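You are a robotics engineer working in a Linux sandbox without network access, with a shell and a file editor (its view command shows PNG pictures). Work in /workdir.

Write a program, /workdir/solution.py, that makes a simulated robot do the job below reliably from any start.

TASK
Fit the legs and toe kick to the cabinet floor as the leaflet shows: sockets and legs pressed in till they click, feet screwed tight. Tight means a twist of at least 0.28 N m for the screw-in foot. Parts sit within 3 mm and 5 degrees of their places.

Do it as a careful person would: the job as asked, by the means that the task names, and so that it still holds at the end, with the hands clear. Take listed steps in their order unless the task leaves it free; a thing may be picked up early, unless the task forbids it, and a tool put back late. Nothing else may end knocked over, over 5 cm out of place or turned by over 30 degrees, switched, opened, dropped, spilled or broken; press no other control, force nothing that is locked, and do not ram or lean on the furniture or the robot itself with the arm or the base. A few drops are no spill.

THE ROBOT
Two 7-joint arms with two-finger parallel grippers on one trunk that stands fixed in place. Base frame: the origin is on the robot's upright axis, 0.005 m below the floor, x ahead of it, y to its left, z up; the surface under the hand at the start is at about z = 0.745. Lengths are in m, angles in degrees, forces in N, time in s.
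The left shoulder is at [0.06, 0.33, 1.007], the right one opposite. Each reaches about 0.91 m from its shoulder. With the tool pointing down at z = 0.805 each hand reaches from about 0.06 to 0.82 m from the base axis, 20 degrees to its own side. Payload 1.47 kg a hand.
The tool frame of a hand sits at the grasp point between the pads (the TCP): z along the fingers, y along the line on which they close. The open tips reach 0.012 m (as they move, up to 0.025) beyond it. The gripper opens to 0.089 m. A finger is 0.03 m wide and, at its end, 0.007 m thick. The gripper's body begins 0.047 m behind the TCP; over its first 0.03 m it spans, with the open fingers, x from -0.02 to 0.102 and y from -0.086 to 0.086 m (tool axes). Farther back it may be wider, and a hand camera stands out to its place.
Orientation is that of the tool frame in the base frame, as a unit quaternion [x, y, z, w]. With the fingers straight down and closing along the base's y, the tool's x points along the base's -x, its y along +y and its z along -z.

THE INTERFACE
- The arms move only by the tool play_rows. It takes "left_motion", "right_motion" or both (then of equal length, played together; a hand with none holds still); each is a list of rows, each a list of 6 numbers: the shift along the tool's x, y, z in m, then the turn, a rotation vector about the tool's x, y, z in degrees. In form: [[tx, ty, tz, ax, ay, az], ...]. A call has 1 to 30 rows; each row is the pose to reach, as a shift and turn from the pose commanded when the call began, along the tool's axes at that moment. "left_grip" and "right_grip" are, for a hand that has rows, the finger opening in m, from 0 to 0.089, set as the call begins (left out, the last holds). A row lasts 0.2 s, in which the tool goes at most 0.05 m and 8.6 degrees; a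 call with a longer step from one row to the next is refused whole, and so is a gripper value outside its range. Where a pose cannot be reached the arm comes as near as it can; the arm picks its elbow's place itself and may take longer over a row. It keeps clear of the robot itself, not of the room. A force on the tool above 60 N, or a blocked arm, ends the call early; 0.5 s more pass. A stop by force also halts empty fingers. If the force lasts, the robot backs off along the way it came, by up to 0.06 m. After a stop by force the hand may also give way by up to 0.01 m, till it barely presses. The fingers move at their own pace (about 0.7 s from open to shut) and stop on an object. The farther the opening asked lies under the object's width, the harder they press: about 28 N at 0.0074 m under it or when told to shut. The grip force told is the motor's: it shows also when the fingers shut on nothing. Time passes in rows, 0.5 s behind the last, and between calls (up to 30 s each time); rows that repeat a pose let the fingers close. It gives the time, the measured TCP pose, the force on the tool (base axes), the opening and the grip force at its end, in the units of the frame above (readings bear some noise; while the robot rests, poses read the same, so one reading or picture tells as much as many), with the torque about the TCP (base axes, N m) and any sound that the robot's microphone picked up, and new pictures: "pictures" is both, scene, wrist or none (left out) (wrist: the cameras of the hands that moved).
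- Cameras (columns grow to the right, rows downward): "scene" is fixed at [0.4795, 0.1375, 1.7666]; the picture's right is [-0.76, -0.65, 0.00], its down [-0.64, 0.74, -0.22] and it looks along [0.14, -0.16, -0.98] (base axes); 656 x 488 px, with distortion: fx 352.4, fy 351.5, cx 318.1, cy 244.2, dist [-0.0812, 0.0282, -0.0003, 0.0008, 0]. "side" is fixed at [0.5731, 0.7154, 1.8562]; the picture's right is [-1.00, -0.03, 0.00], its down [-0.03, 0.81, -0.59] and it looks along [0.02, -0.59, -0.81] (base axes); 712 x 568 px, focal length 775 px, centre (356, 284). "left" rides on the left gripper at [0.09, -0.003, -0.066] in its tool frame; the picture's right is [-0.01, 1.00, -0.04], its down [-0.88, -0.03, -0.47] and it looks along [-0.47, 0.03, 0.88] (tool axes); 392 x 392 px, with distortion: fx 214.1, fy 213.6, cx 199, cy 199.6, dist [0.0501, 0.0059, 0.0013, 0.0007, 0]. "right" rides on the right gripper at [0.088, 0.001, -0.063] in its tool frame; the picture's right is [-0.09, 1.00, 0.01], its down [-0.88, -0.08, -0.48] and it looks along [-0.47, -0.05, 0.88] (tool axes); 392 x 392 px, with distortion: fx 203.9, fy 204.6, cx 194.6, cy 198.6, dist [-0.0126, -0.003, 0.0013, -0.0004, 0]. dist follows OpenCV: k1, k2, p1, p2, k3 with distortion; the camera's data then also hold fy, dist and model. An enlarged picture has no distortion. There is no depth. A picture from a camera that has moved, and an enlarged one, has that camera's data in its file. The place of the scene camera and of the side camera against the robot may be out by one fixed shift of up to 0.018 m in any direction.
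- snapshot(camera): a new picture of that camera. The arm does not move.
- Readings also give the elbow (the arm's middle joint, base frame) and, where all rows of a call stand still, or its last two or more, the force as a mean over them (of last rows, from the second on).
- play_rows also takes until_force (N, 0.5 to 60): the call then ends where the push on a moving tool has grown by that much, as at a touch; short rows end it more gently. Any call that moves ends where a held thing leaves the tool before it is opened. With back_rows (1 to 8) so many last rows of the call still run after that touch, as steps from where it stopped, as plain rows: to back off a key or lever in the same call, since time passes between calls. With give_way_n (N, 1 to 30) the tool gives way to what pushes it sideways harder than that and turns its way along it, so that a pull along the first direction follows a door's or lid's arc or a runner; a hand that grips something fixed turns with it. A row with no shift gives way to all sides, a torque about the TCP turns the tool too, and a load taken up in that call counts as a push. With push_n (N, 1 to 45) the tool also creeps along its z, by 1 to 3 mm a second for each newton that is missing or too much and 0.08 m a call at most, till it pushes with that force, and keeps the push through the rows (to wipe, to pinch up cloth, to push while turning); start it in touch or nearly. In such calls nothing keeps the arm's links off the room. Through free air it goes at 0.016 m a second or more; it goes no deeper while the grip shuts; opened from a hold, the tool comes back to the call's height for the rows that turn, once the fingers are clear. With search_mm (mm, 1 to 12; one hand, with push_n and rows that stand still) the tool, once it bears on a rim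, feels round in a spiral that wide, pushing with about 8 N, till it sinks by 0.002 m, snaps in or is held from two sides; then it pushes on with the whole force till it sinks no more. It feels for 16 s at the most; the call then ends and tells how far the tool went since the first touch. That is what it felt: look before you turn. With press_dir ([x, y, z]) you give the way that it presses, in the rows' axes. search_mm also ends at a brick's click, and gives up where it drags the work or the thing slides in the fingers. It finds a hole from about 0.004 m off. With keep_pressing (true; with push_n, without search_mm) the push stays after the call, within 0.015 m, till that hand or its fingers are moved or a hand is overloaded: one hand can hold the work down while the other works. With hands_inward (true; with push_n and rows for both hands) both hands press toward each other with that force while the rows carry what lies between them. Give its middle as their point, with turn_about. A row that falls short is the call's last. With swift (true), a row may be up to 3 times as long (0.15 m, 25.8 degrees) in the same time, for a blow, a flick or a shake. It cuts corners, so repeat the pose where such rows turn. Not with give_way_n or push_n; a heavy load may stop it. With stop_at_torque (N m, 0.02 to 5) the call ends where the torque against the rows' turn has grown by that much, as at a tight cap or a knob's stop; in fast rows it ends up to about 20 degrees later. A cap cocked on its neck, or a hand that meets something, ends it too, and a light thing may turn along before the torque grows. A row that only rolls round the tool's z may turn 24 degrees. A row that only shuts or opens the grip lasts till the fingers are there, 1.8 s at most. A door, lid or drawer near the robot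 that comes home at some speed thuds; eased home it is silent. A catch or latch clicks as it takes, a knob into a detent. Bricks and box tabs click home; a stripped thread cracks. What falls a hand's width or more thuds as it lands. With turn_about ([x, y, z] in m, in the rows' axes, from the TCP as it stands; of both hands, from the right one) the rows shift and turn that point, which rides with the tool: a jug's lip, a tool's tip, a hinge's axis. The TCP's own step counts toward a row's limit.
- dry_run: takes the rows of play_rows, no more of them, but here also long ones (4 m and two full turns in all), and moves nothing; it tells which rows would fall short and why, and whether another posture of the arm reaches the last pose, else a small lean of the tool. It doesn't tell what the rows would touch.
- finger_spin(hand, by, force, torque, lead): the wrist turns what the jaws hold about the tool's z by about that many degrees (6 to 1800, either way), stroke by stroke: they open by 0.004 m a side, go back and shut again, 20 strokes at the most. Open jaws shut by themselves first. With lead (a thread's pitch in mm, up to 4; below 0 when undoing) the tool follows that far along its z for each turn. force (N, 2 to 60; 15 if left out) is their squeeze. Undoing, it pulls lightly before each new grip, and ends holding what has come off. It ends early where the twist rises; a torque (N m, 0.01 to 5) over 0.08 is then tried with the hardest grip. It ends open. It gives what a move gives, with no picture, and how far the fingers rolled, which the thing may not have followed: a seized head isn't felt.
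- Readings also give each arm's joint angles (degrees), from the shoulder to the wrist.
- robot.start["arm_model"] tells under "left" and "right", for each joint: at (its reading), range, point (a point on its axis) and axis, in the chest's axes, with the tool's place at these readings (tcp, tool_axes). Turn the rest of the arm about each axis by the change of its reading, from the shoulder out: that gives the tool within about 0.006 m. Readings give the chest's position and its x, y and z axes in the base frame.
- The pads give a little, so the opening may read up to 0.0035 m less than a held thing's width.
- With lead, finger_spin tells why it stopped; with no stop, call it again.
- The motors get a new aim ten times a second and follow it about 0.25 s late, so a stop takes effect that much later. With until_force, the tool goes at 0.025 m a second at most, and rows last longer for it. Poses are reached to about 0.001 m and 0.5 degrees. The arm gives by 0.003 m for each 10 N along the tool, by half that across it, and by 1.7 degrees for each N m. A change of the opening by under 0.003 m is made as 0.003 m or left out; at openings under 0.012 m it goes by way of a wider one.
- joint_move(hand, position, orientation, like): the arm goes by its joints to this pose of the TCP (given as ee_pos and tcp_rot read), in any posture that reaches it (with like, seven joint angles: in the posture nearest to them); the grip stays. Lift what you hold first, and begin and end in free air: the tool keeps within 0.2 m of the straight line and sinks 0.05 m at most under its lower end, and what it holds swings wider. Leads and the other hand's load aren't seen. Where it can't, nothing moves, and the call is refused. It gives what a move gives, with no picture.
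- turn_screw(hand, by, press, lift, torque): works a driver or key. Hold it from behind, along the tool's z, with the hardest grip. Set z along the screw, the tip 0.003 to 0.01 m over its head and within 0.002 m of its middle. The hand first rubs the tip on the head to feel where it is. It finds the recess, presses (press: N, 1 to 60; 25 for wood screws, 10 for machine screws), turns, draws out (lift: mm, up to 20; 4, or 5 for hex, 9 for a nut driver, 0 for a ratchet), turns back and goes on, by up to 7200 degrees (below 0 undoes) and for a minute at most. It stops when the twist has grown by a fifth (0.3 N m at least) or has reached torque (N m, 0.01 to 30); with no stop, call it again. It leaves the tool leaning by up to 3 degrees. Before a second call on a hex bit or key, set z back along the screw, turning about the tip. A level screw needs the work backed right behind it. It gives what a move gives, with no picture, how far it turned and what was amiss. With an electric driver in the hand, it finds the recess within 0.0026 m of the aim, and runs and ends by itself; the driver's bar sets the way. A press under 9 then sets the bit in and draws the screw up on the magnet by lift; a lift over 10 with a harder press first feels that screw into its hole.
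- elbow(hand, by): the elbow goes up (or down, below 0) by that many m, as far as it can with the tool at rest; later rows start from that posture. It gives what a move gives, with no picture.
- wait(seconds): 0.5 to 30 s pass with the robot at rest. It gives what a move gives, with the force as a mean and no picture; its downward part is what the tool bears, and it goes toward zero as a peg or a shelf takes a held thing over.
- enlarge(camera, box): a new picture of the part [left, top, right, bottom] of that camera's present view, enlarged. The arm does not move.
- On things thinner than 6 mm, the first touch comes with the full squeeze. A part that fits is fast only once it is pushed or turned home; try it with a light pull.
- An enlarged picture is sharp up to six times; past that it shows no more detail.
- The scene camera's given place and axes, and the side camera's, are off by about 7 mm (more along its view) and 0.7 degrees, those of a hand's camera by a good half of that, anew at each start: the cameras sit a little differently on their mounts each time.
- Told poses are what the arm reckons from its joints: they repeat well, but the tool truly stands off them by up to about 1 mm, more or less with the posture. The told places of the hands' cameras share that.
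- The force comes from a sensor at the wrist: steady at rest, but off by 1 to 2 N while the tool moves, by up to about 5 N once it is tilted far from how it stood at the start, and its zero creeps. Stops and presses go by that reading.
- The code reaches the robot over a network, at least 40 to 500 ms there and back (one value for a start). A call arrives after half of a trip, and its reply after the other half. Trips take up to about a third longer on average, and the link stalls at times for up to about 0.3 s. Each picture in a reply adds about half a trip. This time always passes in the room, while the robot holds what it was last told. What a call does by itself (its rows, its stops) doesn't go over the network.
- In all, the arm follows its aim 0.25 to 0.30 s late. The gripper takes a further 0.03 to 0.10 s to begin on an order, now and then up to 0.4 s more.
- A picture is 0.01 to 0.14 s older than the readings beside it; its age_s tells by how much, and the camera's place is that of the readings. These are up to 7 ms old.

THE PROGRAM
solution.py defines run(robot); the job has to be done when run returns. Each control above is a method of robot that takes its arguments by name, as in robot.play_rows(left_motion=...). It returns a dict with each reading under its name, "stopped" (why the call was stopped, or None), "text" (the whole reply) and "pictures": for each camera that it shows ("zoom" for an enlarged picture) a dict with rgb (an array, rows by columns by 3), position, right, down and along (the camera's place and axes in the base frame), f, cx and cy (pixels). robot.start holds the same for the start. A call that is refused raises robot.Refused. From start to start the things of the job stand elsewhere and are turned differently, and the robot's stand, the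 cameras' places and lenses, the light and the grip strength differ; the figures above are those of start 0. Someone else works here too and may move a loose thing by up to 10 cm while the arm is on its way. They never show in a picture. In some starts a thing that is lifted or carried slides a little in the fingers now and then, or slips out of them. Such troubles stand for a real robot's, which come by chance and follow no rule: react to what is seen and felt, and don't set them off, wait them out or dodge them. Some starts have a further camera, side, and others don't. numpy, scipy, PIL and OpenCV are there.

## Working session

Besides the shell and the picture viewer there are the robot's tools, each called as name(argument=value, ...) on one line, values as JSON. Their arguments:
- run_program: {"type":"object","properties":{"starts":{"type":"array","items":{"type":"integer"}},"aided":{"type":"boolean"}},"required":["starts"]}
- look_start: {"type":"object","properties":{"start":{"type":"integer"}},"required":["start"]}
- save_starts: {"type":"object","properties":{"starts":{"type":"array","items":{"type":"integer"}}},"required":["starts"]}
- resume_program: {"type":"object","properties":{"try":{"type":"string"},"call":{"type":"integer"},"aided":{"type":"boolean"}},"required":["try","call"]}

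Start 0 reads:
time_s: 0.0
left_ee_pos: [0.3868, 0.0608, 1.0566]
left_tcp_rot: [0.0, 1.0, 0.0, 0.0]
left_ft_force: [0.0, 0.0, 0.0]
left_moment: [0.0, 0.0, 0.0]
left_grip_width: 0.0887
left_grip_force: 0.0
left_joint angles: [36.0, -10.9, 3.1, 113.9, 0.6, 77.0, -141.0]
left_elbow: [0.0551, 0.3301, 1.305]
right_ee_pos: [0.458, -0.2791, 0.9896]
right_tcp_rot: [-0.002, 1.0, -0.001, 0.001]
right_ft_force: [0.0, 0.0, 0.0]
right_moment: [0.0, 0.0, 0.0]
right_grip_width: 0.0887
right_grip_force: 0.1
right_joint angles: [86.7, -41.1, -63.6, 125.4, -37.0, 78.5, -141.6]
right_elbow: [0.097, -0.5069, 1.243]
chest position: [-0.0, -0.0, 1.0071]
chest axes: [[1.0, 0.0003, 0.0], [-0.0003, 1.0, 0.0], [0.0, 0.0, 1.0]]
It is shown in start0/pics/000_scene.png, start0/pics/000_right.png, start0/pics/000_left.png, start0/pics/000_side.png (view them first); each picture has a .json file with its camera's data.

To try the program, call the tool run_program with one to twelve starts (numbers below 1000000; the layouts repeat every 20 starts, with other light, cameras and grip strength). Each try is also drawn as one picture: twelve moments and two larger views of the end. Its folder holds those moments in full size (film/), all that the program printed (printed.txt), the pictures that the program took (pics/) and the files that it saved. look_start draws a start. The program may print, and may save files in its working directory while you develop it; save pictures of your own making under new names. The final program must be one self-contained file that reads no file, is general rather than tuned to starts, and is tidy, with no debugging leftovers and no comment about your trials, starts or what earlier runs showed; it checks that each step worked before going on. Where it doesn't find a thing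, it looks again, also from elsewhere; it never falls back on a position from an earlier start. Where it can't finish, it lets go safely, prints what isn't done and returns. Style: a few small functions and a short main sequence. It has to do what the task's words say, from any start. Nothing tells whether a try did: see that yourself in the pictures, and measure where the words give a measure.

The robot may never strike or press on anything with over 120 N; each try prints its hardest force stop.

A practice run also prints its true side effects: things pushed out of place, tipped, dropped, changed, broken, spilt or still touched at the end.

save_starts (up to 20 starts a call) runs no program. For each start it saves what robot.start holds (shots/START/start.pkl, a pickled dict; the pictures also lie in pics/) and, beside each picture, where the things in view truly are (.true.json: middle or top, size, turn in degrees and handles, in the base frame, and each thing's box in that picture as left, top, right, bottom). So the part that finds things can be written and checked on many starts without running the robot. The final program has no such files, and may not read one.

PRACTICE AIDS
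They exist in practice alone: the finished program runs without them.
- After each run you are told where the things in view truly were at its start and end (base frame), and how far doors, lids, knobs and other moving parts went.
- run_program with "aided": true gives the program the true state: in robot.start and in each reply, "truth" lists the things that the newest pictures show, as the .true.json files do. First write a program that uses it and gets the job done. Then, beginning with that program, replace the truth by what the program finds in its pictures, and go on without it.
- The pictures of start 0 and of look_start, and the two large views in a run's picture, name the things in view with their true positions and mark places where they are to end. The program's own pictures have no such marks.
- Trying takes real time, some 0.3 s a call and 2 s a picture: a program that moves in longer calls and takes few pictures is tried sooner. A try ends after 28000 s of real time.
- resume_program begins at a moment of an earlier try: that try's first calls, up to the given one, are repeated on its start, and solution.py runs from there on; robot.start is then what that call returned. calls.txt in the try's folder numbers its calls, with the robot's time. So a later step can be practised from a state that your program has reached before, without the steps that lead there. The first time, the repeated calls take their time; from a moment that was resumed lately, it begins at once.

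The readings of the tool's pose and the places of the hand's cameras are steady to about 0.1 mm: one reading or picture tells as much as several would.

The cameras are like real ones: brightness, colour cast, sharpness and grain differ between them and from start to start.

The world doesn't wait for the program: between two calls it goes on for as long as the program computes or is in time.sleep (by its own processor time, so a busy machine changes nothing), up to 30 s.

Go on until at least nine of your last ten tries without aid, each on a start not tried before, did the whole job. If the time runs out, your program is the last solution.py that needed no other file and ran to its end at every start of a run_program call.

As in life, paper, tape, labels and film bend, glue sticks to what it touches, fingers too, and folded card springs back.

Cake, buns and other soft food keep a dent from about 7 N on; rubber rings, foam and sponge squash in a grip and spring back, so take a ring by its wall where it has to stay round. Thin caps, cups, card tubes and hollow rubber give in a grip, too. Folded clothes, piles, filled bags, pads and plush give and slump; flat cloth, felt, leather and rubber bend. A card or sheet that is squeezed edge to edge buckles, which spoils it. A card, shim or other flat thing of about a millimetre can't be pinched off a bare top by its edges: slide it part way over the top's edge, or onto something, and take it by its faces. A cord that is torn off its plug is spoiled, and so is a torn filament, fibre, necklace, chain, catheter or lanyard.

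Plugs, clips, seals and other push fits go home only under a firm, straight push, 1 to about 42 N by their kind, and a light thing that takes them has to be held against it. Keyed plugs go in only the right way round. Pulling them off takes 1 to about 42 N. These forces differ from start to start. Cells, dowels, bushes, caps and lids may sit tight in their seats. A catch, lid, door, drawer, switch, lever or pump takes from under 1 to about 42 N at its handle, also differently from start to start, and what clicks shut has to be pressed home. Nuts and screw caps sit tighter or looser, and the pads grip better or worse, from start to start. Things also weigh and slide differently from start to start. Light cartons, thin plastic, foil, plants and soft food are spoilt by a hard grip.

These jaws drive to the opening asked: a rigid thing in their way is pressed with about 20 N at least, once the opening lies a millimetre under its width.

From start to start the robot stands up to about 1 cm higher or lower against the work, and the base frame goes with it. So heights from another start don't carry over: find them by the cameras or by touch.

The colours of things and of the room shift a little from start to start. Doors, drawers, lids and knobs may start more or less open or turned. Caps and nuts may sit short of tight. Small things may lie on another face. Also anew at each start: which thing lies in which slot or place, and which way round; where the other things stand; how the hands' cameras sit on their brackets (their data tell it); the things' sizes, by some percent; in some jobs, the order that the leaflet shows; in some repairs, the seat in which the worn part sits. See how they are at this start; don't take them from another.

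```bash
cd /workdir; ls -laR . | head -50; cat start0/pics/*.json; nproc; free -g; python3 -c "import cv2, numpy, scipy; print(cv2.__version__, numpy.__version__, scipy.__version__)"
```

```text
.:
total 16
drwxr-xr-x  4 agent agent 4096 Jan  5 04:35 .
drwxr-xr-x 22 root  root  4096 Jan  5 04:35 ..
drwxr-xr-x  2 agent agent 4096 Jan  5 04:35 pics
drwxr-xr-x  3 agent agent 4096 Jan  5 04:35 start0

./pics:
total 8
drwxr-xr-x 2 agent agent 4096 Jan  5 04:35 .
drwxr-xr-x 4 agent agent 4096 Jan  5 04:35 ..

./start0:
total 12
drwxr-xr-x 3 agent agent 4096 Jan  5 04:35 .
drwxr-xr-x 4 agent agent 4096 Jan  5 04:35 ..
drwxr-xr-x 2 agent agent 4096 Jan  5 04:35 pics

./start0/pics:
total 1468
drwxr-xr-x 2 agent agent   4096 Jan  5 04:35 .
drwxr-xr-x 3 agent agent   4096 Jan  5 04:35 ..
-rw-r--r-- 1 agent agent    274 Jan  1  1970 000_left.json
-rw-r--r-- 1 agent agent 239126 Jan  1  1970 000_left.png
-rw-r--r-- 1 agent agent    279 Jan  1  1970 000_right.json
-rw-r--r-- 1 agent agent 210846 Jan  1  1970 000_right.png
-rw-r--r-- 1 agent agent    277 Jan  1  1970 000_scene.json
-rw-r--r-- 1 agent agent 466961 Jan  1  1970 000_scene.png
-rw-r--r-- 1 agent agent    199 Jan  1  1970 000_side.json
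-rw-r--r-- 1 agent agent 549237 Jan  1  1970 000_side.png
{"position": [0.297, 0.0585, 1.1244], "right": [0.0098, 0.9991, 0.0417], "down": [0.8823, -0.0283, 0.4699], "along": [0.4706, 0.0322, -0.8817], "f": 214.1, "cx": 199.0, "cy": 199.6, "fy": 213.6, "dist": [0.0501, 0.0059, 0.0013, 0.0007, 0], "model": "radial", "age_s": 0.022}{"position": [0.3697, -0.2773, 1.0522], "right": [0.0897, 0.9959, -0.0102], "down": [0.8748, -0.0739, 0.4789], "along": [0.4762, -0.0519, -0.8778], "f": 203.9, "cx": 194.6, "cy": 198.6, "fy": 204.6, "dist": [-0.0126, -0.003, 0.0013, -0.0004, 0], "model": "radial", "age_s": 0.03}{"position": [0.4795, 0.1375, 1.7666], "right": [-0.758, -0.6522, 0.0], "down": [-0.6369, 0.7402, -0.2155], "along": [0.1406, -0.1634, -0.9765], "f": 352.4, "cx": 318.1, "cy": 244.2, "fy": 351.5, "dist": [-0.0812, 0.0282, -0.0003, 0.0008, 0], "model": "radial", "age_s": 0.036}{"position": [0.5731, 0.7154, 1.8562], "right": [-0.9994, -0.0334, 0.0], "down": [-0.0269, 0.8057, -0.5918], "along": [0.0198, -0.5914, -0.8061], "f": 774.7, "cx": 356.0, "cy": 284.0, "age_s": 0.044}2
               total        used        free      shared  buff/cache   available
Mem:               3           0           3           0           0           3
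Swap:              0           0           0
4.12.0 2.3.5 1.16.1
```

View /workdir/start0/pics/000_scene.png

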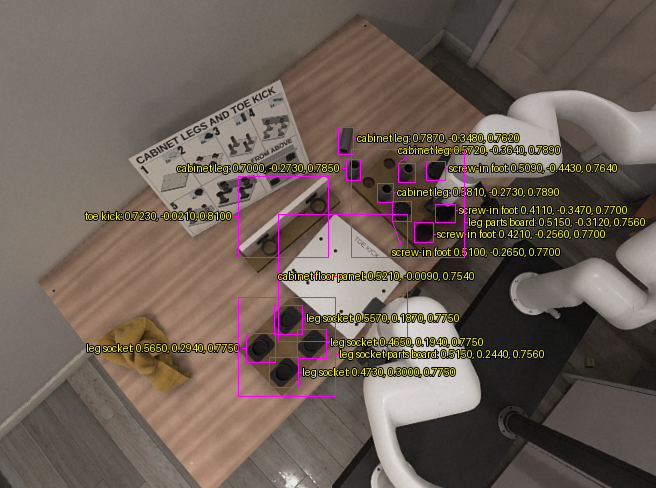

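View /workdir/start0/pics/000_side.png

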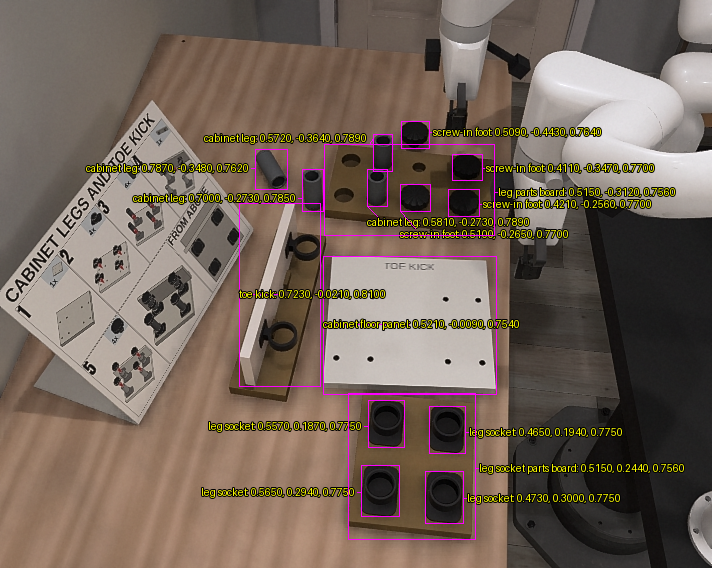

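View /workdir/start0/pics/000_left.png

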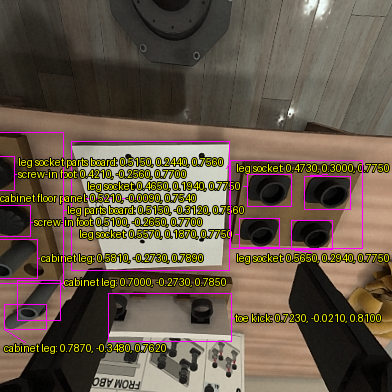

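View /workdir/start0/pics/000_right.png

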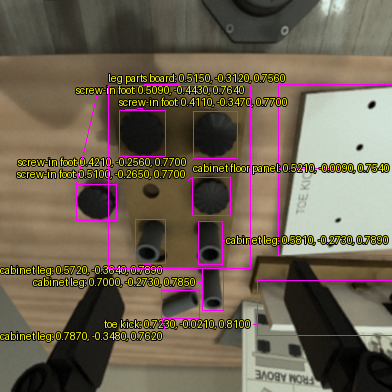

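save_starts(starts=[0,1,2,3,4,5,6,7,8,9,10,11,12,13,14,15,16,17,18,19])

```text
shots/0: start.pkl, pics/000_scene.true.json, pics/000_right.true.json, pics/000_left.true.json, pics/000_side.true.json
shots/1: start.pkl, pics/000_scene.true.json, pics/000_right.true.json, pics/000_left.true.json, pics/000_side.true.json
shots/2: start.pkl, pics/000_scene.true.json, pics/000_right.true.json, pics/000_left.true.json, pics/000_side.true.json
shots/3: start.pkl, pics/000_scene.true.json, pics/000_right.true.json, pics/000_left.true.json, pics/000_side.true.json
shots/4: start.pkl, pics/000_scene.true.json, pics/000_right.true.json, pics/000_left.true.json, pics/000_side.true.json
shots/5: start.pkl, pics/000_scene.true.json, pics/000_right.true.json, pics/000_left.true.json, pics/000_side.true.json
shots/6: start.pkl, pics/000_scene.true.json, pics/000_right.true.json, pics/000_left.true.json, pics/000_side.true.json
shots/7: start.pkl, pics/000_scene.true.json, pics/000_right.true.json, pics/000_left.true.json, pics/000_side.true.json
shots/8: start.pkl, pics/000_scene.true.json, pics/000_right.true.json, pics/000_left.true.json, pics/000_side.true.json
shots/9: start.pkl, pics/000_scene.true.json, pics/000_right.true.json, pics/000_left.true.json, pics/000_side.true.json
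shots/10: start.pkl, pics/000_scene.true.json, pics/000_right.true.json, pics/000_left.true.json, pics/000_side.true.json
shots/11: start.pkl, pics/000_scene.true.json, pics/000_right.true.json, pics/000_left.true.json, pics/000_side.true.json
shots/12: start.pkl, pics/000_scene.true.json, pics/000_right.true.json, pics/000_left.true.json, pics/000_side.true.json
shots/13: start.pkl, pics/000_scene.true.json, pics/000_right.true.json, pics/000_left.true.json, pics/000_side.true.json
shots/14: start.pkl, pics/000_scene.true.json, pics/000_right.true.json, pics/000_left.true.json, pics/000_side.true.json
shots/15: start.pkl, pics/000_scene.true.json, pics/000_right.true.json, pics/000_left.true.json, pics/000_side.true.json
shots/16: start.pkl, pics/000_scene.true.json, pics/000_right.true.json, pics/000_left.true.json, pics/000_side.true.json
shots/17: start.pkl, pics/000_scene.true.json, pics/000_right.true.json, pics/000_left.true.json, pics/000_side.true.json
shots/18: start.pkl, pics/000_scene.true.json, pics/000_right.true.json, pics/000_left.true.json, pics/000_side.true.json
shots/19: start.pkl, pics/000_scene.true.json, pics/000_right.true.json, pics/000_left.true.json, pics/000_side.true.json
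```

```bash
cd /workdir; ls shots/0 shots/0/pics; cat shots/0/pics/000_scene.true.json; echo; python3 -c "
import pickle
d=pickle.load(open('shots/0/start.pkl','rb'))
for k,v in d.items():
    if k=='pictures':
        for c,p in v.items(): print(c,{a:(b if a!='rgb' else b.shape) for a,b in p.items()})
    else: print(k,':',v)
"
```

```text
shots/0:
pics
start.pkl

shots/0/pics:
000_left.json
000_left.png
000_left.true.json
000_right.json
000_right.png
000_right.true.json
000_scene.json
000_scene.png
000_scene.true.json
000_side.json
000_side.png
000_side.true.json
{"time_s": 0.0, "things": [{"name": "cabinet floor panel", "centre": [0.521, -0.009, 0.754], "size": [0.273, 0.256, 0.018], "yaw": 180.0, "tilt": 0, "foot_top_z": [0.745, 0.763], "box": [278, 214, 407, 341]}, {"name": "toe kick", "centre": [0.723, -0.021, 0.81], "size": [0.31, 0.072, 0.086], "yaw": -98.0, "tilt": 0, "foot_top_z": [0.767, 0.853], "box": [238, 176, 328, 257]}, {"name": "leg socket", "centre": [0.565, 0.294, 0.775], "size": [0.074, 0.051, 0.037], "yaw": 86.0, "tilt": 0, "foot_top_z": [0.757, 0.794], "box": [246, 333, 275, 362]}, {"name": "leg socket", "centre": [0.557, 0.187, 0.775], "size": [0.074, 0.051, 0.037], "yaw": 86.0, "tilt": 0, "foot_top_z": [0.757, 0.794], "box": [274, 305, 302, 334]}, {"name": "leg socket", "centre": [0.473, 0.3, 0.775], "size": [0.074, 0.051, 0.037], "yaw": 86.0, "tilt": 0, "foot_top_z": [0.757, 0.794], "box": [269, 357, 298, 387]}, {"name": "leg socket", "centre": [0.465, 0.194, 0.775], "size": [0.074, 0.051, 0.037], "yaw": 86.0, "tilt": 0, "foot_top_z": [0.757, 0.794], "box": [297, 329, 326, 358]}, {"name": "cabinet leg", "centre": [0.581, -0.273, 0.789], "size": [0.035, 0.035, 0.08], "yaw": -148.0, "tilt": 0, "foot_top_z": [0.749, 0.829], "box": [377, 183, 393,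 202]}, {"name": "cabinet leg", "centre": [0.572, -0.364, 0.789], "size": [0.035, 0.035, 0.08], "yaw": 157.0, "tilt": 0, "foot_top_z": [0.749, 0.829], "box": [398, 163, 415, 182]}, {"name": "cabinet leg", "centre": [0.7, -0.273, 0.785], "size": [0.035, 0.035, 0.08], "yaw": -85.0, "tilt": 0, "foot_top_z": [0.745, 0.824], "box": [346, 159, 360, 180]}, {"name": "cabinet leg", "centre": [0.787, -0.348, 0.762], "size": [0.035, 0.035, 0.08], "yaw": -152.0, "tilt": 90, "foot_top_z": [0.738, 0.786], "box": [338, 127, 353, 154]}, {"name": "screw-in foot", "centre": [0.421, -0.256, 0.77], "size": [0.055, 0.055, 0.039], "yaw": -57.0, "tilt": 0, "foot_top_z": [0.751, 0.79], "box": [414, 222, 433, 242]}, {"name": "screw-in foot", "centre": [0.411, -0.347, 0.77], "size": [0.055, 0.055, 0.039], "yaw": 114.0, "tilt": 0, "foot_top_z": [0.751, 0.79], "box": [435, 204, 455, 222]}, {"name": "screw-in foot", "centre": [0.51, -0.265, 0.77], "size": [0.055, 0.055, 0.039], "yaw": 157.0, "tilt": 0, "foot_top_z": [0.751, 0.79], "box": [392, 201, 411, 221]}, {"name": "screw-in foot", "centre": [0.509, -0.443, 0.764], "size": [0.055, 0.055, 0.039], "yaw": 48.0, "tilt": 0, "foot_top_z": [0.745, 0.784], "box": [426, 161, 445, 180]}, {"name": "leg parts board", "centre": [0.515, -0.312, 0.756], "size": [0.174, 0.307, 0.023], "yaw": -96.0, "tilt": 0, "foot_top_z": [0.745, 0.767], "box": [351, 149, 464, 257]}, {"name": "leg socket parts board", "centre": [0.515, 0.244, 0.756], "size": [0.205, 0.174, 0.023], "yaw": -94.0, "tilt": 0, "foot_top_z": [0.745, 0.767], "box": [238, 297, 335, 396]}]}
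stopped : None
text : time_s: 0.0
left_ee_pos: [0.3868, 0.0608, 1.0566]
left_tcp_rot: [0.0, 1.0, 0.0, 0.0]
left_ft_force: [0.0, 0.0, 0.0]
left_moment: [0.0, 0.0, 0.0]
left_grip_width: 0.0887
left_grip_force: 0.0
left_joint angles: [36.0, -10.9, 3.1, 113.9, 0.6, 77.0, -141.0]
left_elbow: [0.0551, 0.3301, 1.305]
right_ee_pos: [0.458, -0.2791, 0.9896]
right_tcp_rot: [-0.002, 1.0, -0.001, 0.001]
right_ft_force: [0.0, 0.0, 0.0]
right_moment: [0.0, 0.0, 0.0]
right_grip_width: 0.0887
right_grip_force: 0.1
right_joint angles: [86.7, -41.1, -63.6, 125.4, -37.0, 78.5, -141.6]
right_elbow: [0.097, -0.5069, 1.243]
chest position: [-0.0, -0.0, 1.0071]
chest axes: [[1.0, 0.0003, 0.0], [-0.0003, 1.0, 0.0], [0.0, 0.0, 1.0]]
time_s : 0.0
left_ee_pos : [0.3868, 0.0608, 1.0566]
left_tcp_rot : [0.0, 1.0, 0.0, 0.0]
left_ft_force : [0.0, 0.0, 0.0]
left_moment : [0.0, 0.0, 0.0]
left_grip_width : 0.0887
left_grip_force : 0.0
left_joint angles : [36.0, -10.9, 3.1, 113.9, 0.6, 77.0, -141.0]
left_elbow : [0.0551, 0.3301, 1.305]
right_ee_pos : [0.458, -0.2791, 0.9896]
right_tcp_rot : [-0.002, 1.0, -0.001, 0.001]
right_ft_force : [0.0, 0.0, 0.0]
right_moment : [0.0, 0.0, 0.0]
right_grip_width : 0.0887
right_grip_force : 0.1
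right_joint angles : [86.7, -41.1, -63.6, 125.4, -37.0, 78.5, -141.6]
right_elbow : [0.097, -0.5069, 1.243]
chest position : [-0.0, -0.0, 1.0071]
chest axes : [[1.0, 0.0003, 0.0], [-0.0003, 1.0, 0.0], [0.0, 0.0, 1.0]]
scene {'position': array([0.4795, 0.1375, 1.7666]), 'right': array([-0.758 , -0.6522,  0.    ]), 'down': array([-0.6369,  0.7402, -0.2155]), 'along': array([ 0.1406, -0.1634, -0.9765]), 'f': 352.4, 'cx': 318.1, 'cy': 244.2, 'fy': 351.5, 'dist': array([-0.0812,  0.0282, -0.0003,  0.0008,  0.    ]), 'model': 'radial', 'age_s': 0.036, 'rgb': (488, 656, 3)}
right {'position': array([ 0.3697, -0.2773,  1.0522]), 'right': array([ 0.0897,  0.9959, -0.0102]), 'down': array([ 0.8748, -0.0739,  0.4789]), 'along': array([ 0.4762, -0.0519, -0.8778]), 'f': 203.9, 'cx': 194.6, 'cy': 198.6, 'fy': 204.6, 'dist': array([-0.0126, -0.003 ,  0.0013, -0.0004,  0.    ]), 'model': 'radial', 'age_s': 0.03, 'rgb': (392, 392, 3)}
left {'position': array([0.297 , 0.0585, 1.1244]), 'right': array([0.0098, 0.9991, 0.0417]), 'down': array([ 0.8823, -0.0283,  0.4699]), 'along': array([ 0.4706,  0.0322, -0.8817]), 'f': 214.1, 'cx': 199.0, 'cy': 199.6, 'fy': 213.6, 'dist': array([0.0501, 0.0059, 0.0013, 0.0007, 0.    ]), 'model': 'radial', 'age_s': 0.022, 'rgb': (392, 392, 3)}
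side {'position': array([0.5731, 0.7154, 1.8562]), 'right': array([-0.9994, -0.0334,  0.    ]), 'down': array([-0.0269,  0.8057, -0.5918]), 'along': array([ 0.0198, -0.5914, -0.8061]), 'f': 774.7, 'cx': 356.0, 'cy': 284.0, 'age_s': 0.044, 'rgb': (568, 712, 3)}
arm_model : {'left': {'at': [36.01, -10.89, 3.15, 113.86, 0.57, 77.0, -141.04], 'range': [[-175.0, 175.0], [-116.0, 118.0], [-175.0, 175.0], [-3.0, 181.0], [-175.0, 175.0], [-95.0, 178.0], [-175.0, 175.0]], 'point': [[0.06, 0.33, 0.0], [0.06, 0.33, 0.0], [0.0152, 0.3626, 0.2877], [0.0551, 0.33, 0.2976], [0.3277, 0.1085, 0.2962], [0.3277, 0.1085, 0.2962], [0.3868, 0.0607, 0.1992]], 'axis': [[0.0, 0.0, -1.0], [0.588, 0.8089, 0.0], [0.1529, -0.1111, -0.982], [0.6307, 0.7759, 0.0104], [-0.7576, 0.6128, 0.2247], [0.629, 0.7774, 0.0007], [-0.0007, -0.0004, 1.0]], 'slides': [False, False, False, False, False, False, False], 'tcp': [0.3869, 0.0608, 0.0494], 'tool_axes': [[-1.0, 0.0003, -0.0007], [0.0003, 1.0, 0.0004], [0.0007, 0.0004, -1.0]]}, 'right': {'at': [86.74, -41.06, -63.57, 125.37, -37.0, 78.53, -141.57], 'range': [[-175.0, 175.0], [-116.0, 118.0], [-175.0, 175.0], [-3.0, 181.0], [-175.0, 175.0], [-95.0, 178.0], [-175.0, 175.0]], 'point': [[0.06, -0.33, 0.0], [0.06, -0.33, 0.0], [0.0491, -0.5222, 0.2209], [0.097, -0.5072, 0.2363], [0.398, -0.3266, 0.2292], [0.398, -0.3266, 0.2292], [0.4576, -0.2793, 0.1323]], 'axis': [[0.0, 0.0, 1.0], [-0.9984, 0.0569, 0.0], [-0.0373, -0.6558, 0.754], [-0.406, 0.6994, 0.5882], [0.7662, 0.6113, -0.198], [-0.624, 0.7814, -0.0021], [0.0019, -0.0012, -1.0]], 'slides': [False, False, False, False, False, False, False], 'tcp': [0.4579, -0.2794, -0.0175], 'tool_axes': [[-1.0, -0.0031, -0.0019], [-0.0031, 1.0, -0.0012], [0.0019, -0.0012, -1.0]]}}
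```

```bash
cd /workdir; mkdir -p v; python3 -c "
import pickle,numpy as np,cv2,json
from PIL import Image
for g in range(4):
    ims=[]
    for s in range(g*6,min(20,g*6+6)):
        d=pickle.load(open(f'shots/{s}/start.pkl','rb'))
        im=d['pictures']['scene']['rgb'].copy()
        im=cv2.resize(im,(656,488))
        cv2.putText(im,str(s),(10,30),0,1,(255,255,0),2)
        ims.append(im)
    while len(ims)<6: ims.append(ims[0]*0)
    Image.fromarray(np.vstack([np.hstack(ims[:3]),np.hstack(ims[3:])])).save(f'v/sc{g}.png')
for s in range(20):
    d=pickle.load(open(f'shots/{s}/start.pkl','rb'))
    print(s,d['left_ee_pos'],d['right_ee_pos'],d['chest position'],{c:(p['rgb'].shape[:2],p['f'],p['position'].round(2).tolist()) for c,p in d['pictures'].items() if c in('scene','side')})
    for t in json.load(open(f'shots/{s}/pics/000_scene.true.json'))['things']:
        if s<4 or t['name'] in('cabinet floor panel','toe kick') or t['tilt']: print('    ',t['name'],t['centre'],t['size'],t['yaw'],t['tilt'],t['foot_top_z'])
"
```

```text
0 [0.3868, 0.0608, 1.0566] [0.458, -0.2791, 0.9896] [-0.0, -0.0, 1.0071] {'scene': ((488, 656), 352.4, [0.48, 0.14, 1.77]), 'side': ((568, 712), 774.7, [0.57, 0.72, 1.86])}
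     cabinet floor panel [0.521, -0.009, 0.754] [0.273, 0.256, 0.018] 180.0 0 [0.745, 0.763]
     toe kick [0.723, -0.021, 0.81] [0.31, 0.072, 0.086] -98.0 0 [0.767, 0.853]
     leg socket [0.565, 0.294, 0.775] [0.074, 0.051, 0.037] 86.0 0 [0.757, 0.794]
     leg socket [0.557, 0.187, 0.775] [0.074, 0.051, 0.037] 86.0 0 [0.757, 0.794]
     leg socket [0.473, 0.3, 0.775] [0.074, 0.051, 0.037] 86.0 0 [0.757, 0.794]
     leg socket [0.465, 0.194, 0.775] [0.074, 0.051, 0.037] 86.0 0 [0.757, 0.794]
     cabinet leg [0.581, -0.273, 0.789] [0.035, 0.035, 0.08] -148.0 0 [0.749, 0.829]
     cabinet leg [0.572, -0.364, 0.789] [0.035, 0.035, 0.08] 157.0 0 [0.749, 0.829]
     cabinet leg [0.7, -0.273, 0.785] [0.035, 0.035, 0.08] -85.0 0 [0.745, 0.824]
     cabinet leg [0.787, -0.348, 0.762] [0.035, 0.035, 0.08] -152.0 90 [0.738, 0.786]
     screw-in foot [0.421, -0.256, 0.77] [0.055, 0.055, 0.039] -57.0 0 [0.751, 0.79]
     screw-in foot [0.411, -0.347, 0.77] [0.055, 0.055, 0.039] 114.0 0 [0.751, 0.79]
     screw-in foot [0.51, -0.265, 0.77] [0.055, 0.055, 0.039] 157.0 0 [0.751, 0.79]
     screw-in foot [0.509, -0.443, 0.764] [0.055, 0.055, 0.039] 48.0 0 [0.745, 0.784]
     leg parts board [0.515, -0.312, 0.756] [0.174, 0.307, 0.023] -96.0 0 [0.745, 0.767]
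     leg socket parts board [0.515, 0.244, 0.756] [0.205, 0.174, 0.023] -94.0 0 [0.745, 0.767]
1 [0.4441, 0.1307, 0.9885] [0.4458, -0.205, 1.0182] [0.0001, -0.0001, 1.0071] {'scene': ((488, 656), 529.7, [0.07, -0.08, 1.75]), 'side': ((568, 712), 645.8, [0.79, -0.39, 1.66])}
     cabinet floor panel [0.361, 0.011, 0.755] [0.274, 0.256, 0.018] -178.0 0 [0.746, 0.765]
     toe kick [0.563, 0.045, 0.812] [0.311, 0.072, 0.086] -82.0 0 [0.769, 0.855]
     leg socket [0.422, 0.376, 0.777] [0.074, 0.051, 0.037] 94.0 0 [0.758, 0.795]
     leg socket [0.461, 0.224, 0.777] [0.074, 0.051, 0.037] -131.0 0 [0.758, 0.795]
     leg socket [0.33, 0.369, 0.777] [0.074, 0.051, 0.037] 94.0 0 [0.758, 0.795]
     leg socket [0.25, 0.257, 0.764] [0.074, 0.051, 0.037] 21.0 25 [0.737, 0.792]
     cabinet leg [0.46, -0.203, 0.79] [0.035, 0.035, 0.08] -62.0 0 [0.75, 0.83]
     cabinet leg [0.366, -0.419, 0.764] [0.035, 0.035, 0.08] 51.0 90 [0.746, 0.781]
     cabinet leg [0.519, -0.362, 0.764] [0.035, 0.035, 0.08] -12.0 90 [0.746, 0.781]
     cabinet leg [0.583, -0.184, 0.764] [0.035, 0.035, 0.08] 76.0 90 [0.746, 0.781]
     screw-in foot [0.298, -0.205, 0.772] [0.055, 0.055, 0.039] -82.0 0 [0.752, 0.791]
     screw-in foot [0.299, -0.297, 0.772] [0.055, 0.055, 0.039] 118.0 0 [0.752, 0.791]
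     screw-in foot [0.388, -0.204, 0.772] [0.055, 0.055, 0.039] -45.0 0 [0.752, 0.791]
     screw-in foot [0.39, -0.296, 0.772] [0.055, 0.055, 0.039] 93.0 0 [0.752, 0.791]
     leg parts board [0.399, -0.25, 0.757] [0.174, 0.308, 0.023] -89.0 0 [0.746, 0.769]
     toe kick parts board [0.578, 0.047, 0.765] [0.328, 0.092, 0.037] -82.0 0 [0.746, 0.783]
2 [0.4625, -0.0145, 1.0707] [0.4357, -0.3957, 1.0991] [0.0001, 0.0001, 1.0071] {'scene': ((488, 656), 419.5, [0.34, 0.18, 1.78]), 'side': ((568, 712), 672.4, [0.02, -0.6, 1.52])}
     cabinet floor panel [0.389, -0.017, 0.758] [0.25, 0.234, 0.017] -103.0 0 [0.749, 0.766]
     toe kick [0.584, -0.042, 0.809] [0.284, 0.066, 0.079] -92.0 0 [0.77, 0.849]
     leg socket [0.426, 0.318, 0.777] [0.068, 0.047, 0.034] 94.0 0 [0.76, 0.794]
     leg socket [0.433, 0.22, 0.777] [0.068, 0.047, 0.034] 94.0 0 [0.76, 0.794]
     leg socket [0.342, 0.312, 0.777] [0.068, 0.047, 0.034] 94.0 0 [0.76, 0.794]
     leg socket [0.349, 0.214, 0.777] [0.068, 0.047, 0.034] 94.0 0 [0.76, 0.794]
     cabinet leg [0.478, -0.486, 0.765] [0.032, 0.032, 0.073] 153.0 90 [0.749, 0.781]
     cabinet leg [0.384, -0.477, 0.765] [0.032, 0.032, 0.073] 104.0 90 [0.749, 0.781]
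     cabinet leg [0.631, -0.304, 0.765] [0.032, 0.032, 0.073] -36.0 90 [0.749, 0.781]
     cabinet leg [0.589, -0.408, 0.765] [0.032, 0.032, 0.073] 87.0 90 [0.749, 0.781]
     screw-in foot [0.324, -0.279, 0.773] [0.051, 0.051, 0.036] 126.0 0 [0.755, 0.79]
     screw-in foot [0.325, -0.364, 0.773] [0.051, 0.051, 0.036] 139.0 0 [0.755, 0.79]
     screw-in foot [0.404, -0.216, 0.767] [0.051, 0.051, 0.036] -118.0 54 [0.733, 0.801]
     screw-in foot [0.407, -0.363, 0.773] [0.051, 0.051, 0.036] 2.0 0 [0.755, 0.79]
     toe kick parts board [0.599, -0.042, 0.766] [0.3, 0.084, 0.034] -92.0 0 [0.749, 0.783]
     leg parts board [0.416, -0.321, 0.76] [0.159, 0.281, 0.021] -90.0 0 [0.749, 0.77]
3 [0.4449, 0.1273, 1.0405] [0.4976, -0.2754, 0.976] [0.0001, 0.0001, 1.007] {'scene': ((488, 656), 603.2, [0.26, 0.39, 2.04]), 'side': ((568, 712), 677.7, [0.39, -0.8, 1.35])}
     cabinet floor panel [0.441, 0.01, 0.739] [0.268, 0.251, 0.018] -92.0 0 [0.73, 0.748]
     toe kick [0.653, -0.017, 0.795] [0.304, 0.071, 0.084] 81.0 0 [0.752, 0.837]
     leg socket [0.508, 0.345, 0.76] [0.072, 0.05, 0.036] 104.0 0 [0.742, 0.779]
     leg socket [0.534, 0.244, 0.76] [0.072, 0.05, 0.036] 104.0 0 [0.742, 0.779]
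     leg socket [0.421, 0.323, 0.76] [0.072, 0.05, 0.036] 104.0 0 [0.742, 0.779]
     leg socket [0.371, 0.212, 0.748] [0.072, 0.05, 0.036] 90.0 0 [0.73, 0.766]
     cabinet leg [0.535, -0.252, 0.773] [0.034, 0.034, 0.078] 130.0 0 [0.734, 0.813]
     cabinet leg [0.46, -0.445, 0.747] [0.034, 0.034, 0.078] 168.0 90 [0.73, 0.764]
     cabinet leg [0.691, -0.394, 0.747] [0.034, 0.034, 0.078] 84.0 90 [0.73, 0.764]
     cabinet leg [0.599, -0.34, 0.773] [0.034, 0.034, 0.078] 164.0 0 [0.734, 0.813]
     screw-in foot [0.376, -0.258, 0.755] [0.054, 0.054, 0.038] -47.0 0 [0.736, 0.774]
     screw-in foot [0.38, -0.349, 0.755] [0.054, 0.054, 0.038] -61.0 0 [0.736, 0.774]
     screw-in foot [0.464, -0.255, 0.755] [0.054, 0.054, 0.038] -61.0 0 [0.736, 0.774]
     screw-in foot [0.532, -0.413, 0.749] [0.054, 0.054, 0.038] -11.0 0 [0.73, 0.768]
     leg parts board [0.476, -0.299, 0.741] [0.171, 0.301, 0.022] -88.0 0 [0.73, 0.752]
     leg socket parts board [0.477, 0.284, 0.741] [0.201, 0.171, 0.022] -76.0 0 [0.73, 0.752]
4 [0.447, 0.1199, 1.0031] [0.476, -0.3871, 1.0526] [0.0, -0.0003, 1.0069] {'scene': ((488, 656), 474.2, [0.31, -0.21, 1.77]), 'side': ((568, 712), 615.9, [0.83, 0.34, 1.61])}
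     cabinet floor panel [0.414, -0.026, 0.74] [0.258, 0.242, 0.017] -89.0 0 [0.732, 0.749]
     toe kick [0.634, 0.011, 0.794] [0.293, 0.068, 0.081] 87.0 0 [0.753, 0.834]
     cabinet leg [0.486, -0.196, 0.748] [0.033, 0.033, 0.075] 15.0 90 [0.732, 0.765]
     cabinet leg [0.622, -0.43, 0.748] [0.033, 0.033, 0.075] -28.0 90 [0.732, 0.765]
     cabinet leg [0.667, -0.306, 0.748] [0.033, 0.033, 0.075] -158.0 90 [0.732, 0.765]
5 [0.4589, 0.0605, 0.9965] [0.4039, -0.3809, 1.0608] [-0.0, 0.0, 1.007] {'scene': ((488, 656), 493.6, [0.4, -0.06, 1.86]), 'side': ((568, 712), 780.3, [0.53, -1.18, 1.63])}
     cabinet floor panel [0.49, -0.028, 0.74] [0.274, 0.256, 0.018] -86.0 0 [0.731, 0.749]
     toe kick [0.715, -0.002, 0.796] [0.311, 0.072, 0.086] -94.0 0 [0.753, 0.84]
     cabinet leg [0.56, -0.464, 0.748] [0.035, 0.035, 0.08] 50.0 90 [0.731, 0.766]
     cabinet leg [0.802, -0.247, 0.748] [0.035, 0.035, 0.08] -72.0 90 [0.731, 0.766]
6 [0.4611, 0.0406, 1.0155] [0.3725, -0.3251, 1.0728] [-0.0001, 0.0, 1.0071] {'scene': ((488, 656), 423.9, [0.55, 0.14, 1.89]), 'side': ((568, 712), 645.0, [0.11, 0.68, 1.42])}
     cabinet floor panel [0.475, -0.044, 0.757] [0.282, 0.264, 0.019] -83.0 0 [0.747, 0.766]
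     toe kick [0.663, 0.0, 0.815] [0.32, 0.074, 0.089] -84.0 0 [0.77, 0.859]
     cabinet leg [0.516, -0.436, 0.765] [0.036, 0.036, 0.082] -166.0 90 [0.747, 0.783]
     cabinet leg [0.615, -0.425, 0.765] [0.036, 0.036, 0.082] 83.0 90 [0.747, 0.783]
     cabinet leg [0.802, -0.233, 0.765] [0.036, 0.036, 0.082] 82.0 90 [0.747, 0.783]
     cabinet leg [0.794, -0.34, 0.765] [0.036, 0.036, 0.082] -113.0 90 [0.747, 0.783]
7 [0.3757, 0.1097, 1.0783] [0.5476, -0.2286, 0.9982] [0.0001, -0.0001, 1.0069] {'scene': ((488, 656), 487.6, [0.34, 0.07, 1.77]), 'side': ((568, 712), 580.4, [0.22, 0.72, 1.39])}
     cabinet floor panel [0.473, 0.076, 0.751] [0.281, 0.263, 0.019] 11.0 0 [0.742, 0.761]
     toe kick [0.701, 0.105, 0.809] [0.319, 0.074, 0.088] -77.0 0 [0.765, 0.853]
     cabinet leg [0.767, -0.165, 0.76] [0.036, 0.036, 0.082] 70.0 90 [0.742, 0.778]
8 [0.4405, 0.1416, 1.0553] [0.5744, -0.3074, 1.0092] [0.0001, 0.0001, 1.0069] {'scene': ((488, 656), 446.6, [0.52, 0.09, 1.81]), 'side': ((568, 712), 780.3, [0.0, 0.85, 2.23])}
     cabinet floor panel [0.436, 0.032, 0.754] [0.278, 0.26, 0.019] -97.0 0 [0.745, 0.763]
     toe kick [0.634, 0.004, 0.811] [0.316, 0.073, 0.087] -93.0 0 [0.767, 0.855]
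     cabinet leg [0.687, -0.29, 0.762] [0.035, 0.035, 0.081] -172.0 90 [0.745, 0.78]
     cabinet leg [0.668, -0.41, 0.762] [0.035, 0.035, 0.081] 6.0 90 [0.745, 0.78]
9 [0.4537, 0.0915, 1.0211] [0.4171, -0.3342, 1.0417] [-0.0001, 0.0001, 1.0072] {'scene': ((488, 656), 471.8, [0.4, 0.16, 1.76]), 'side': ((568, 712), 672.6, [0.17, -0.8, 1.38])}
     cabinet floor panel [0.491, -0.044, 0.743] [0.264, 0.247, 0.018] -103.0 0 [0.734, 0.752]
     toe kick [0.685, -0.109, 0.797] [0.299, 0.07, 0.083] -96.0 0 [0.756, 0.839]
     leg socket [0.42, 0.179, 0.754] [0.071, 0.049, 0.036] 71.0 33 [0.726, 0.783]
     cabinet leg [0.606, -0.525, 0.751] [0.034, 0.034, 0.077] -68.0 90 [0.734, 0.768]
     cabinet leg [0.707, -0.362, 0.751] [0.034, 0.034, 0.077] -38.0 90 [0.734, 0.768]
     screw-in foot [0.476, -0.24, 0.753] [0.053, 0.053, 0.038] 5.0 54 [0.717, 0.789]
10 [0.4614, -0.0303, 1.0109] [0.4768, -0.4544, 1.0631] [0.0002, -0.0, 1.0071] {'scene': ((488, 656), 409.9, [0.31, 0.09, 1.75]), 'side': ((568, 712), 644.7, [0.93, -0.69, 1.49])}
     cabinet floor panel [0.491, -0.064, 0.749] [0.254, 0.238, 0.017] -96.0 0 [0.74, 0.757]
     toe kick [0.694, -0.094, 0.801] [0.288, 0.067, 0.08] -107.0 0 [0.761, 0.841]
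     cabinet leg [0.554, -0.503, 0.756] [0.032, 0.032, 0.074] 47.0 90 [0.74, 0.773]
     cabinet leg [0.655, -0.472, 0.756] [0.032, 0.032, 0.074] -164.0 90 [0.74, 0.773]
11 [0.4406, 0.1417, 1.0637] [0.3657, -0.2834, 1.0885] [0.0001, 0.0002, 1.0068] {'scene': ((488, 656), 548.4, [0.15, 0.33, 2.06]), 'side': ((568, 712), 601.9, [0.52, -0.77, 1.37])}
     cabinet floor panel [0.445, 0.014, 0.749] [0.26, 0.244, 0.018] -99.0 0 [0.74, 0.757]
     toe kick [0.657, 0.052, 0.802] [0.295, 0.069, 0.082] -103.0 0 [0.761, 0.843]
     cabinet leg [0.712, -0.241, 0.756] [0.033, 0.033, 0.076] -11.0 90 [0.74, 0.773]
     cabinet leg [0.683, -0.364, 0.756] [0.033, 0.033, 0.076] -101.0 90 [0.74, 0.773]
12 [0.4423, 0.1367, 1.0434] [0.4248, -0.1837, 1.0067] [-0.0001, -0.0001, 1.007] {'scene': ((488, 656), 408.0, [0.33, 0.24, 1.78]), 'side': ((568, 712), 570.4, [0.24, 0.78, 1.38])}
     cabinet floor panel [0.404, 0.111, 0.748] [0.256, 0.24, 0.017] -90.0 0 [0.74, 0.757]
     toe kick [0.578, 0.086, 0.801] [0.291, 0.068, 0.081] -90.0 0 [0.761, 0.841]
     cabinet leg [0.486, -0.067, 0.756] [0.033, 0.033, 0.075] -24.0 90 [0.74, 0.772]
     cabinet leg [0.388, -0.064, 0.756] [0.033, 0.033, 0.075] -178.0 90 [0.74, 0.772]
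     cabinet leg [0.69, -0.205, 0.756] [0.033, 0.033, 0.075] -48.0 90 [0.74, 0.772]
13 [0.4658, 0.2607, 1.0206] [0.3709, -0.1259, 1.0781] [0.0001, -0.0001, 1.0069] {'scene': ((488, 656), 526.4, [0.55, 0.11, 1.82]), 'side': ((568, 712), 747.2, [0.12, -0.62, 1.39])}
     cabinet floor panel [0.418, 0.091, 0.756] [0.287, 0.268, 0.019] -93.0 0 [0.746, 0.766]
     toe kick [0.632, 0.116, 0.815] [0.325, 0.076, 0.09] -102.0 0 [0.77, 0.86]
     cabinet leg [0.647, -0.204, 0.764] [0.037, 0.037, 0.084] 101.0 90 [0.746, 0.783]
     cabinet leg [0.674, -0.131, 0.764] [0.037, 0.037, 0.084] -69.0 90 [0.746, 0.783]
14 [0.434, 0.1622, 1.0541] [0.4695, -0.1706, 1.0117] [0.0001, 0.0, 1.0071] {'scene': ((488, 656), 520.9, [0.8, -0.11, 1.79]), 'side': ((568, 712), 663.7, [0.31, -0.68, 1.43])}
     cabinet floor panel [0.469, 0.07, 0.758] [0.276, 0.258, 0.019] -87.0 0 [0.748, 0.767]
     toe kick [0.664, 0.075, 0.814] [0.313, 0.073, 0.087] -90.0 0 [0.771, 0.858]
     leg socket [0.366, 0.334, 0.767] [0.074, 0.052, 0.037] -109.0 25 [0.739, 0.794]
     cabinet leg [0.49, -0.345, 0.766] [0.035, 0.035, 0.081] 88.0 90 [0.748, 0.783]
     cabinet leg [0.732, -0.153, 0.766] [0.035, 0.035, 0.081] -82.0 90 [0.748, 0.783]
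     cabinet leg [0.747, -0.255, 0.766] [0.035, 0.035, 0.081] 165.0 90 [0.748, 0.783]
15 [0.4829, 0.1169, 1.0542] [0.5048, -0.3515, 0.9841] [-0.0001, -0.0001, 1.007] {'scene': ((488, 656), 486.2, [0.29, 0.07, 1.78]), 'side': ((568, 712), 705.7, [0.81, 0.6, 1.44])}
     cabinet floor panel [0.408, -0.017, 0.744] [0.247, 0.231, 0.017] -87.0 0 [0.736, 0.753]
     toe kick [0.601, 0.012, 0.795] [0.28, 0.065, 0.078] -85.0 0 [0.756, 0.834]
     cabinet leg [0.458, -0.384, 0.752] [0.031, 0.031, 0.072] -8.0 90 [0.736, 0.767]
     cabinet leg [0.675, -0.369, 0.752] [0.031, 0.031, 0.072] -89.0 90 [0.736, 0.767]
     cabinet leg [0.652, -0.221, 0.752] [0.031, 0.031, 0.072] 0.0 90 [0.736, 0.767]
16 [0.4116, 0.2114, 1.0622] [0.4093, -0.2154, 1.0385] [-0.0, -0.0, 1.0072] {'scene': ((488, 656), 503.9, [0.37, 0.16, 1.75]), 'side': ((568, 712), 780.3, [0.34, 1.4, 1.79])}
     cabinet floor panel [0.534, 0.124, 0.739] [0.253, 0.237, 0.017] -90.0 0 [0.73, 0.747]
     toe kick [0.736, 0.078, 0.791] [0.287, 0.067, 0.08] 87.0 0 [0.751, 0.831]
     cabinet leg [0.697, -0.315, 0.746] [0.032, 0.032, 0.074] -28.0 90 [0.73, 0.762]
17 [0.4417, 0.3003, 1.0007] [0.4412, -0.1397, 1.0673] [0.0001, -0.0001, 1.007] {'scene': ((488, 656), 438.0, [0.47, 0.17, 1.79]), 'side': ((568, 712), 635.1, [0.25, -0.57, 1.44])}
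     cabinet floor panel [0.44, 0.147, 0.746] [0.262, 0.245, 0.018] -88.0 0 [0.737, 0.755]
     toe kick [0.652, 0.115, 0.8] [0.297, 0.069, 0.082] -79.0 0 [0.759, 0.841]
     leg socket [0.365, 0.347, 0.757] [0.071, 0.049, 0.035] 102.0 32 [0.729, 0.785]
     cabinet leg [0.524, -0.033, 0.754] [0.033, 0.033, 0.076] -29.0 90 [0.737, 0.77]
     cabinet leg [0.699, -0.122, 0.754] [0.033, 0.033, 0.076] -84.0 90 [0.737, 0.77]
18 [0.4558, 0.0787, 1.0507] [0.4312, -0.3139, 1.0651] [0.0, 0.0001, 1.007] {'scene': ((488, 656), 482.1, [0.13, -0.11, 1.75]), 'side': ((568, 712), 564.0, [0.9, 0.35, 1.56])}
     cabinet floor panel [0.387, -0.054, 0.756] [0.263, 0.246, 0.018] -97.0 0 [0.747, 0.765]
     toe kick [0.571, -0.073, 0.81] [0.298, 0.069, 0.083] -101.0 0 [0.769, 0.851]
     cabinet leg [0.676, -0.311, 0.764] [0.033, 0.033, 0.077] 112.0 90 [0.747, 0.781]
19 [0.5273, 0.0889, 1.0146] [0.4535, -0.3187, 1.0215] [-0.0001, -0.0, 1.0068] {'scene': ((488, 656), 451.1, [0.36, -0.07, 1.81]), 'side': ((568, 712), 620.2, [0.39, 0.66, 1.42])}
     cabinet floor panel [0.41, -0.008, 0.739] [0.269, 0.252, 0.018] 83.0 0 [0.73, 0.748]
     toe kick [0.617, -0.016, 0.795] [0.305, 0.071, 0.085] -83.0 0 [0.752, 0.837]
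     leg socket [0.332, 0.311, 0.748] [0.073, 0.05, 0.036] 155.0 25 [0.721, 0.775]
     cabinet leg [0.529, -0.192, 0.747] [0.034, 0.034, 0.079] -16.0 90 [0.73, 0.764]
     cabinet leg [0.495, -0.465, 0.747] [0.034, 0.034, 0.079] 46.0 90 [0.73, 0.764]
     cabinet leg [0.656, -0.282, 0.747] [0.034, 0.034, 0.079] -80.0 90 [0.73, 0.764]
     cabinet leg [0.67, -0.395, 0.747] [0.034, 0.034, 0.079] 175.0 90 [0.73, 0.764]
```

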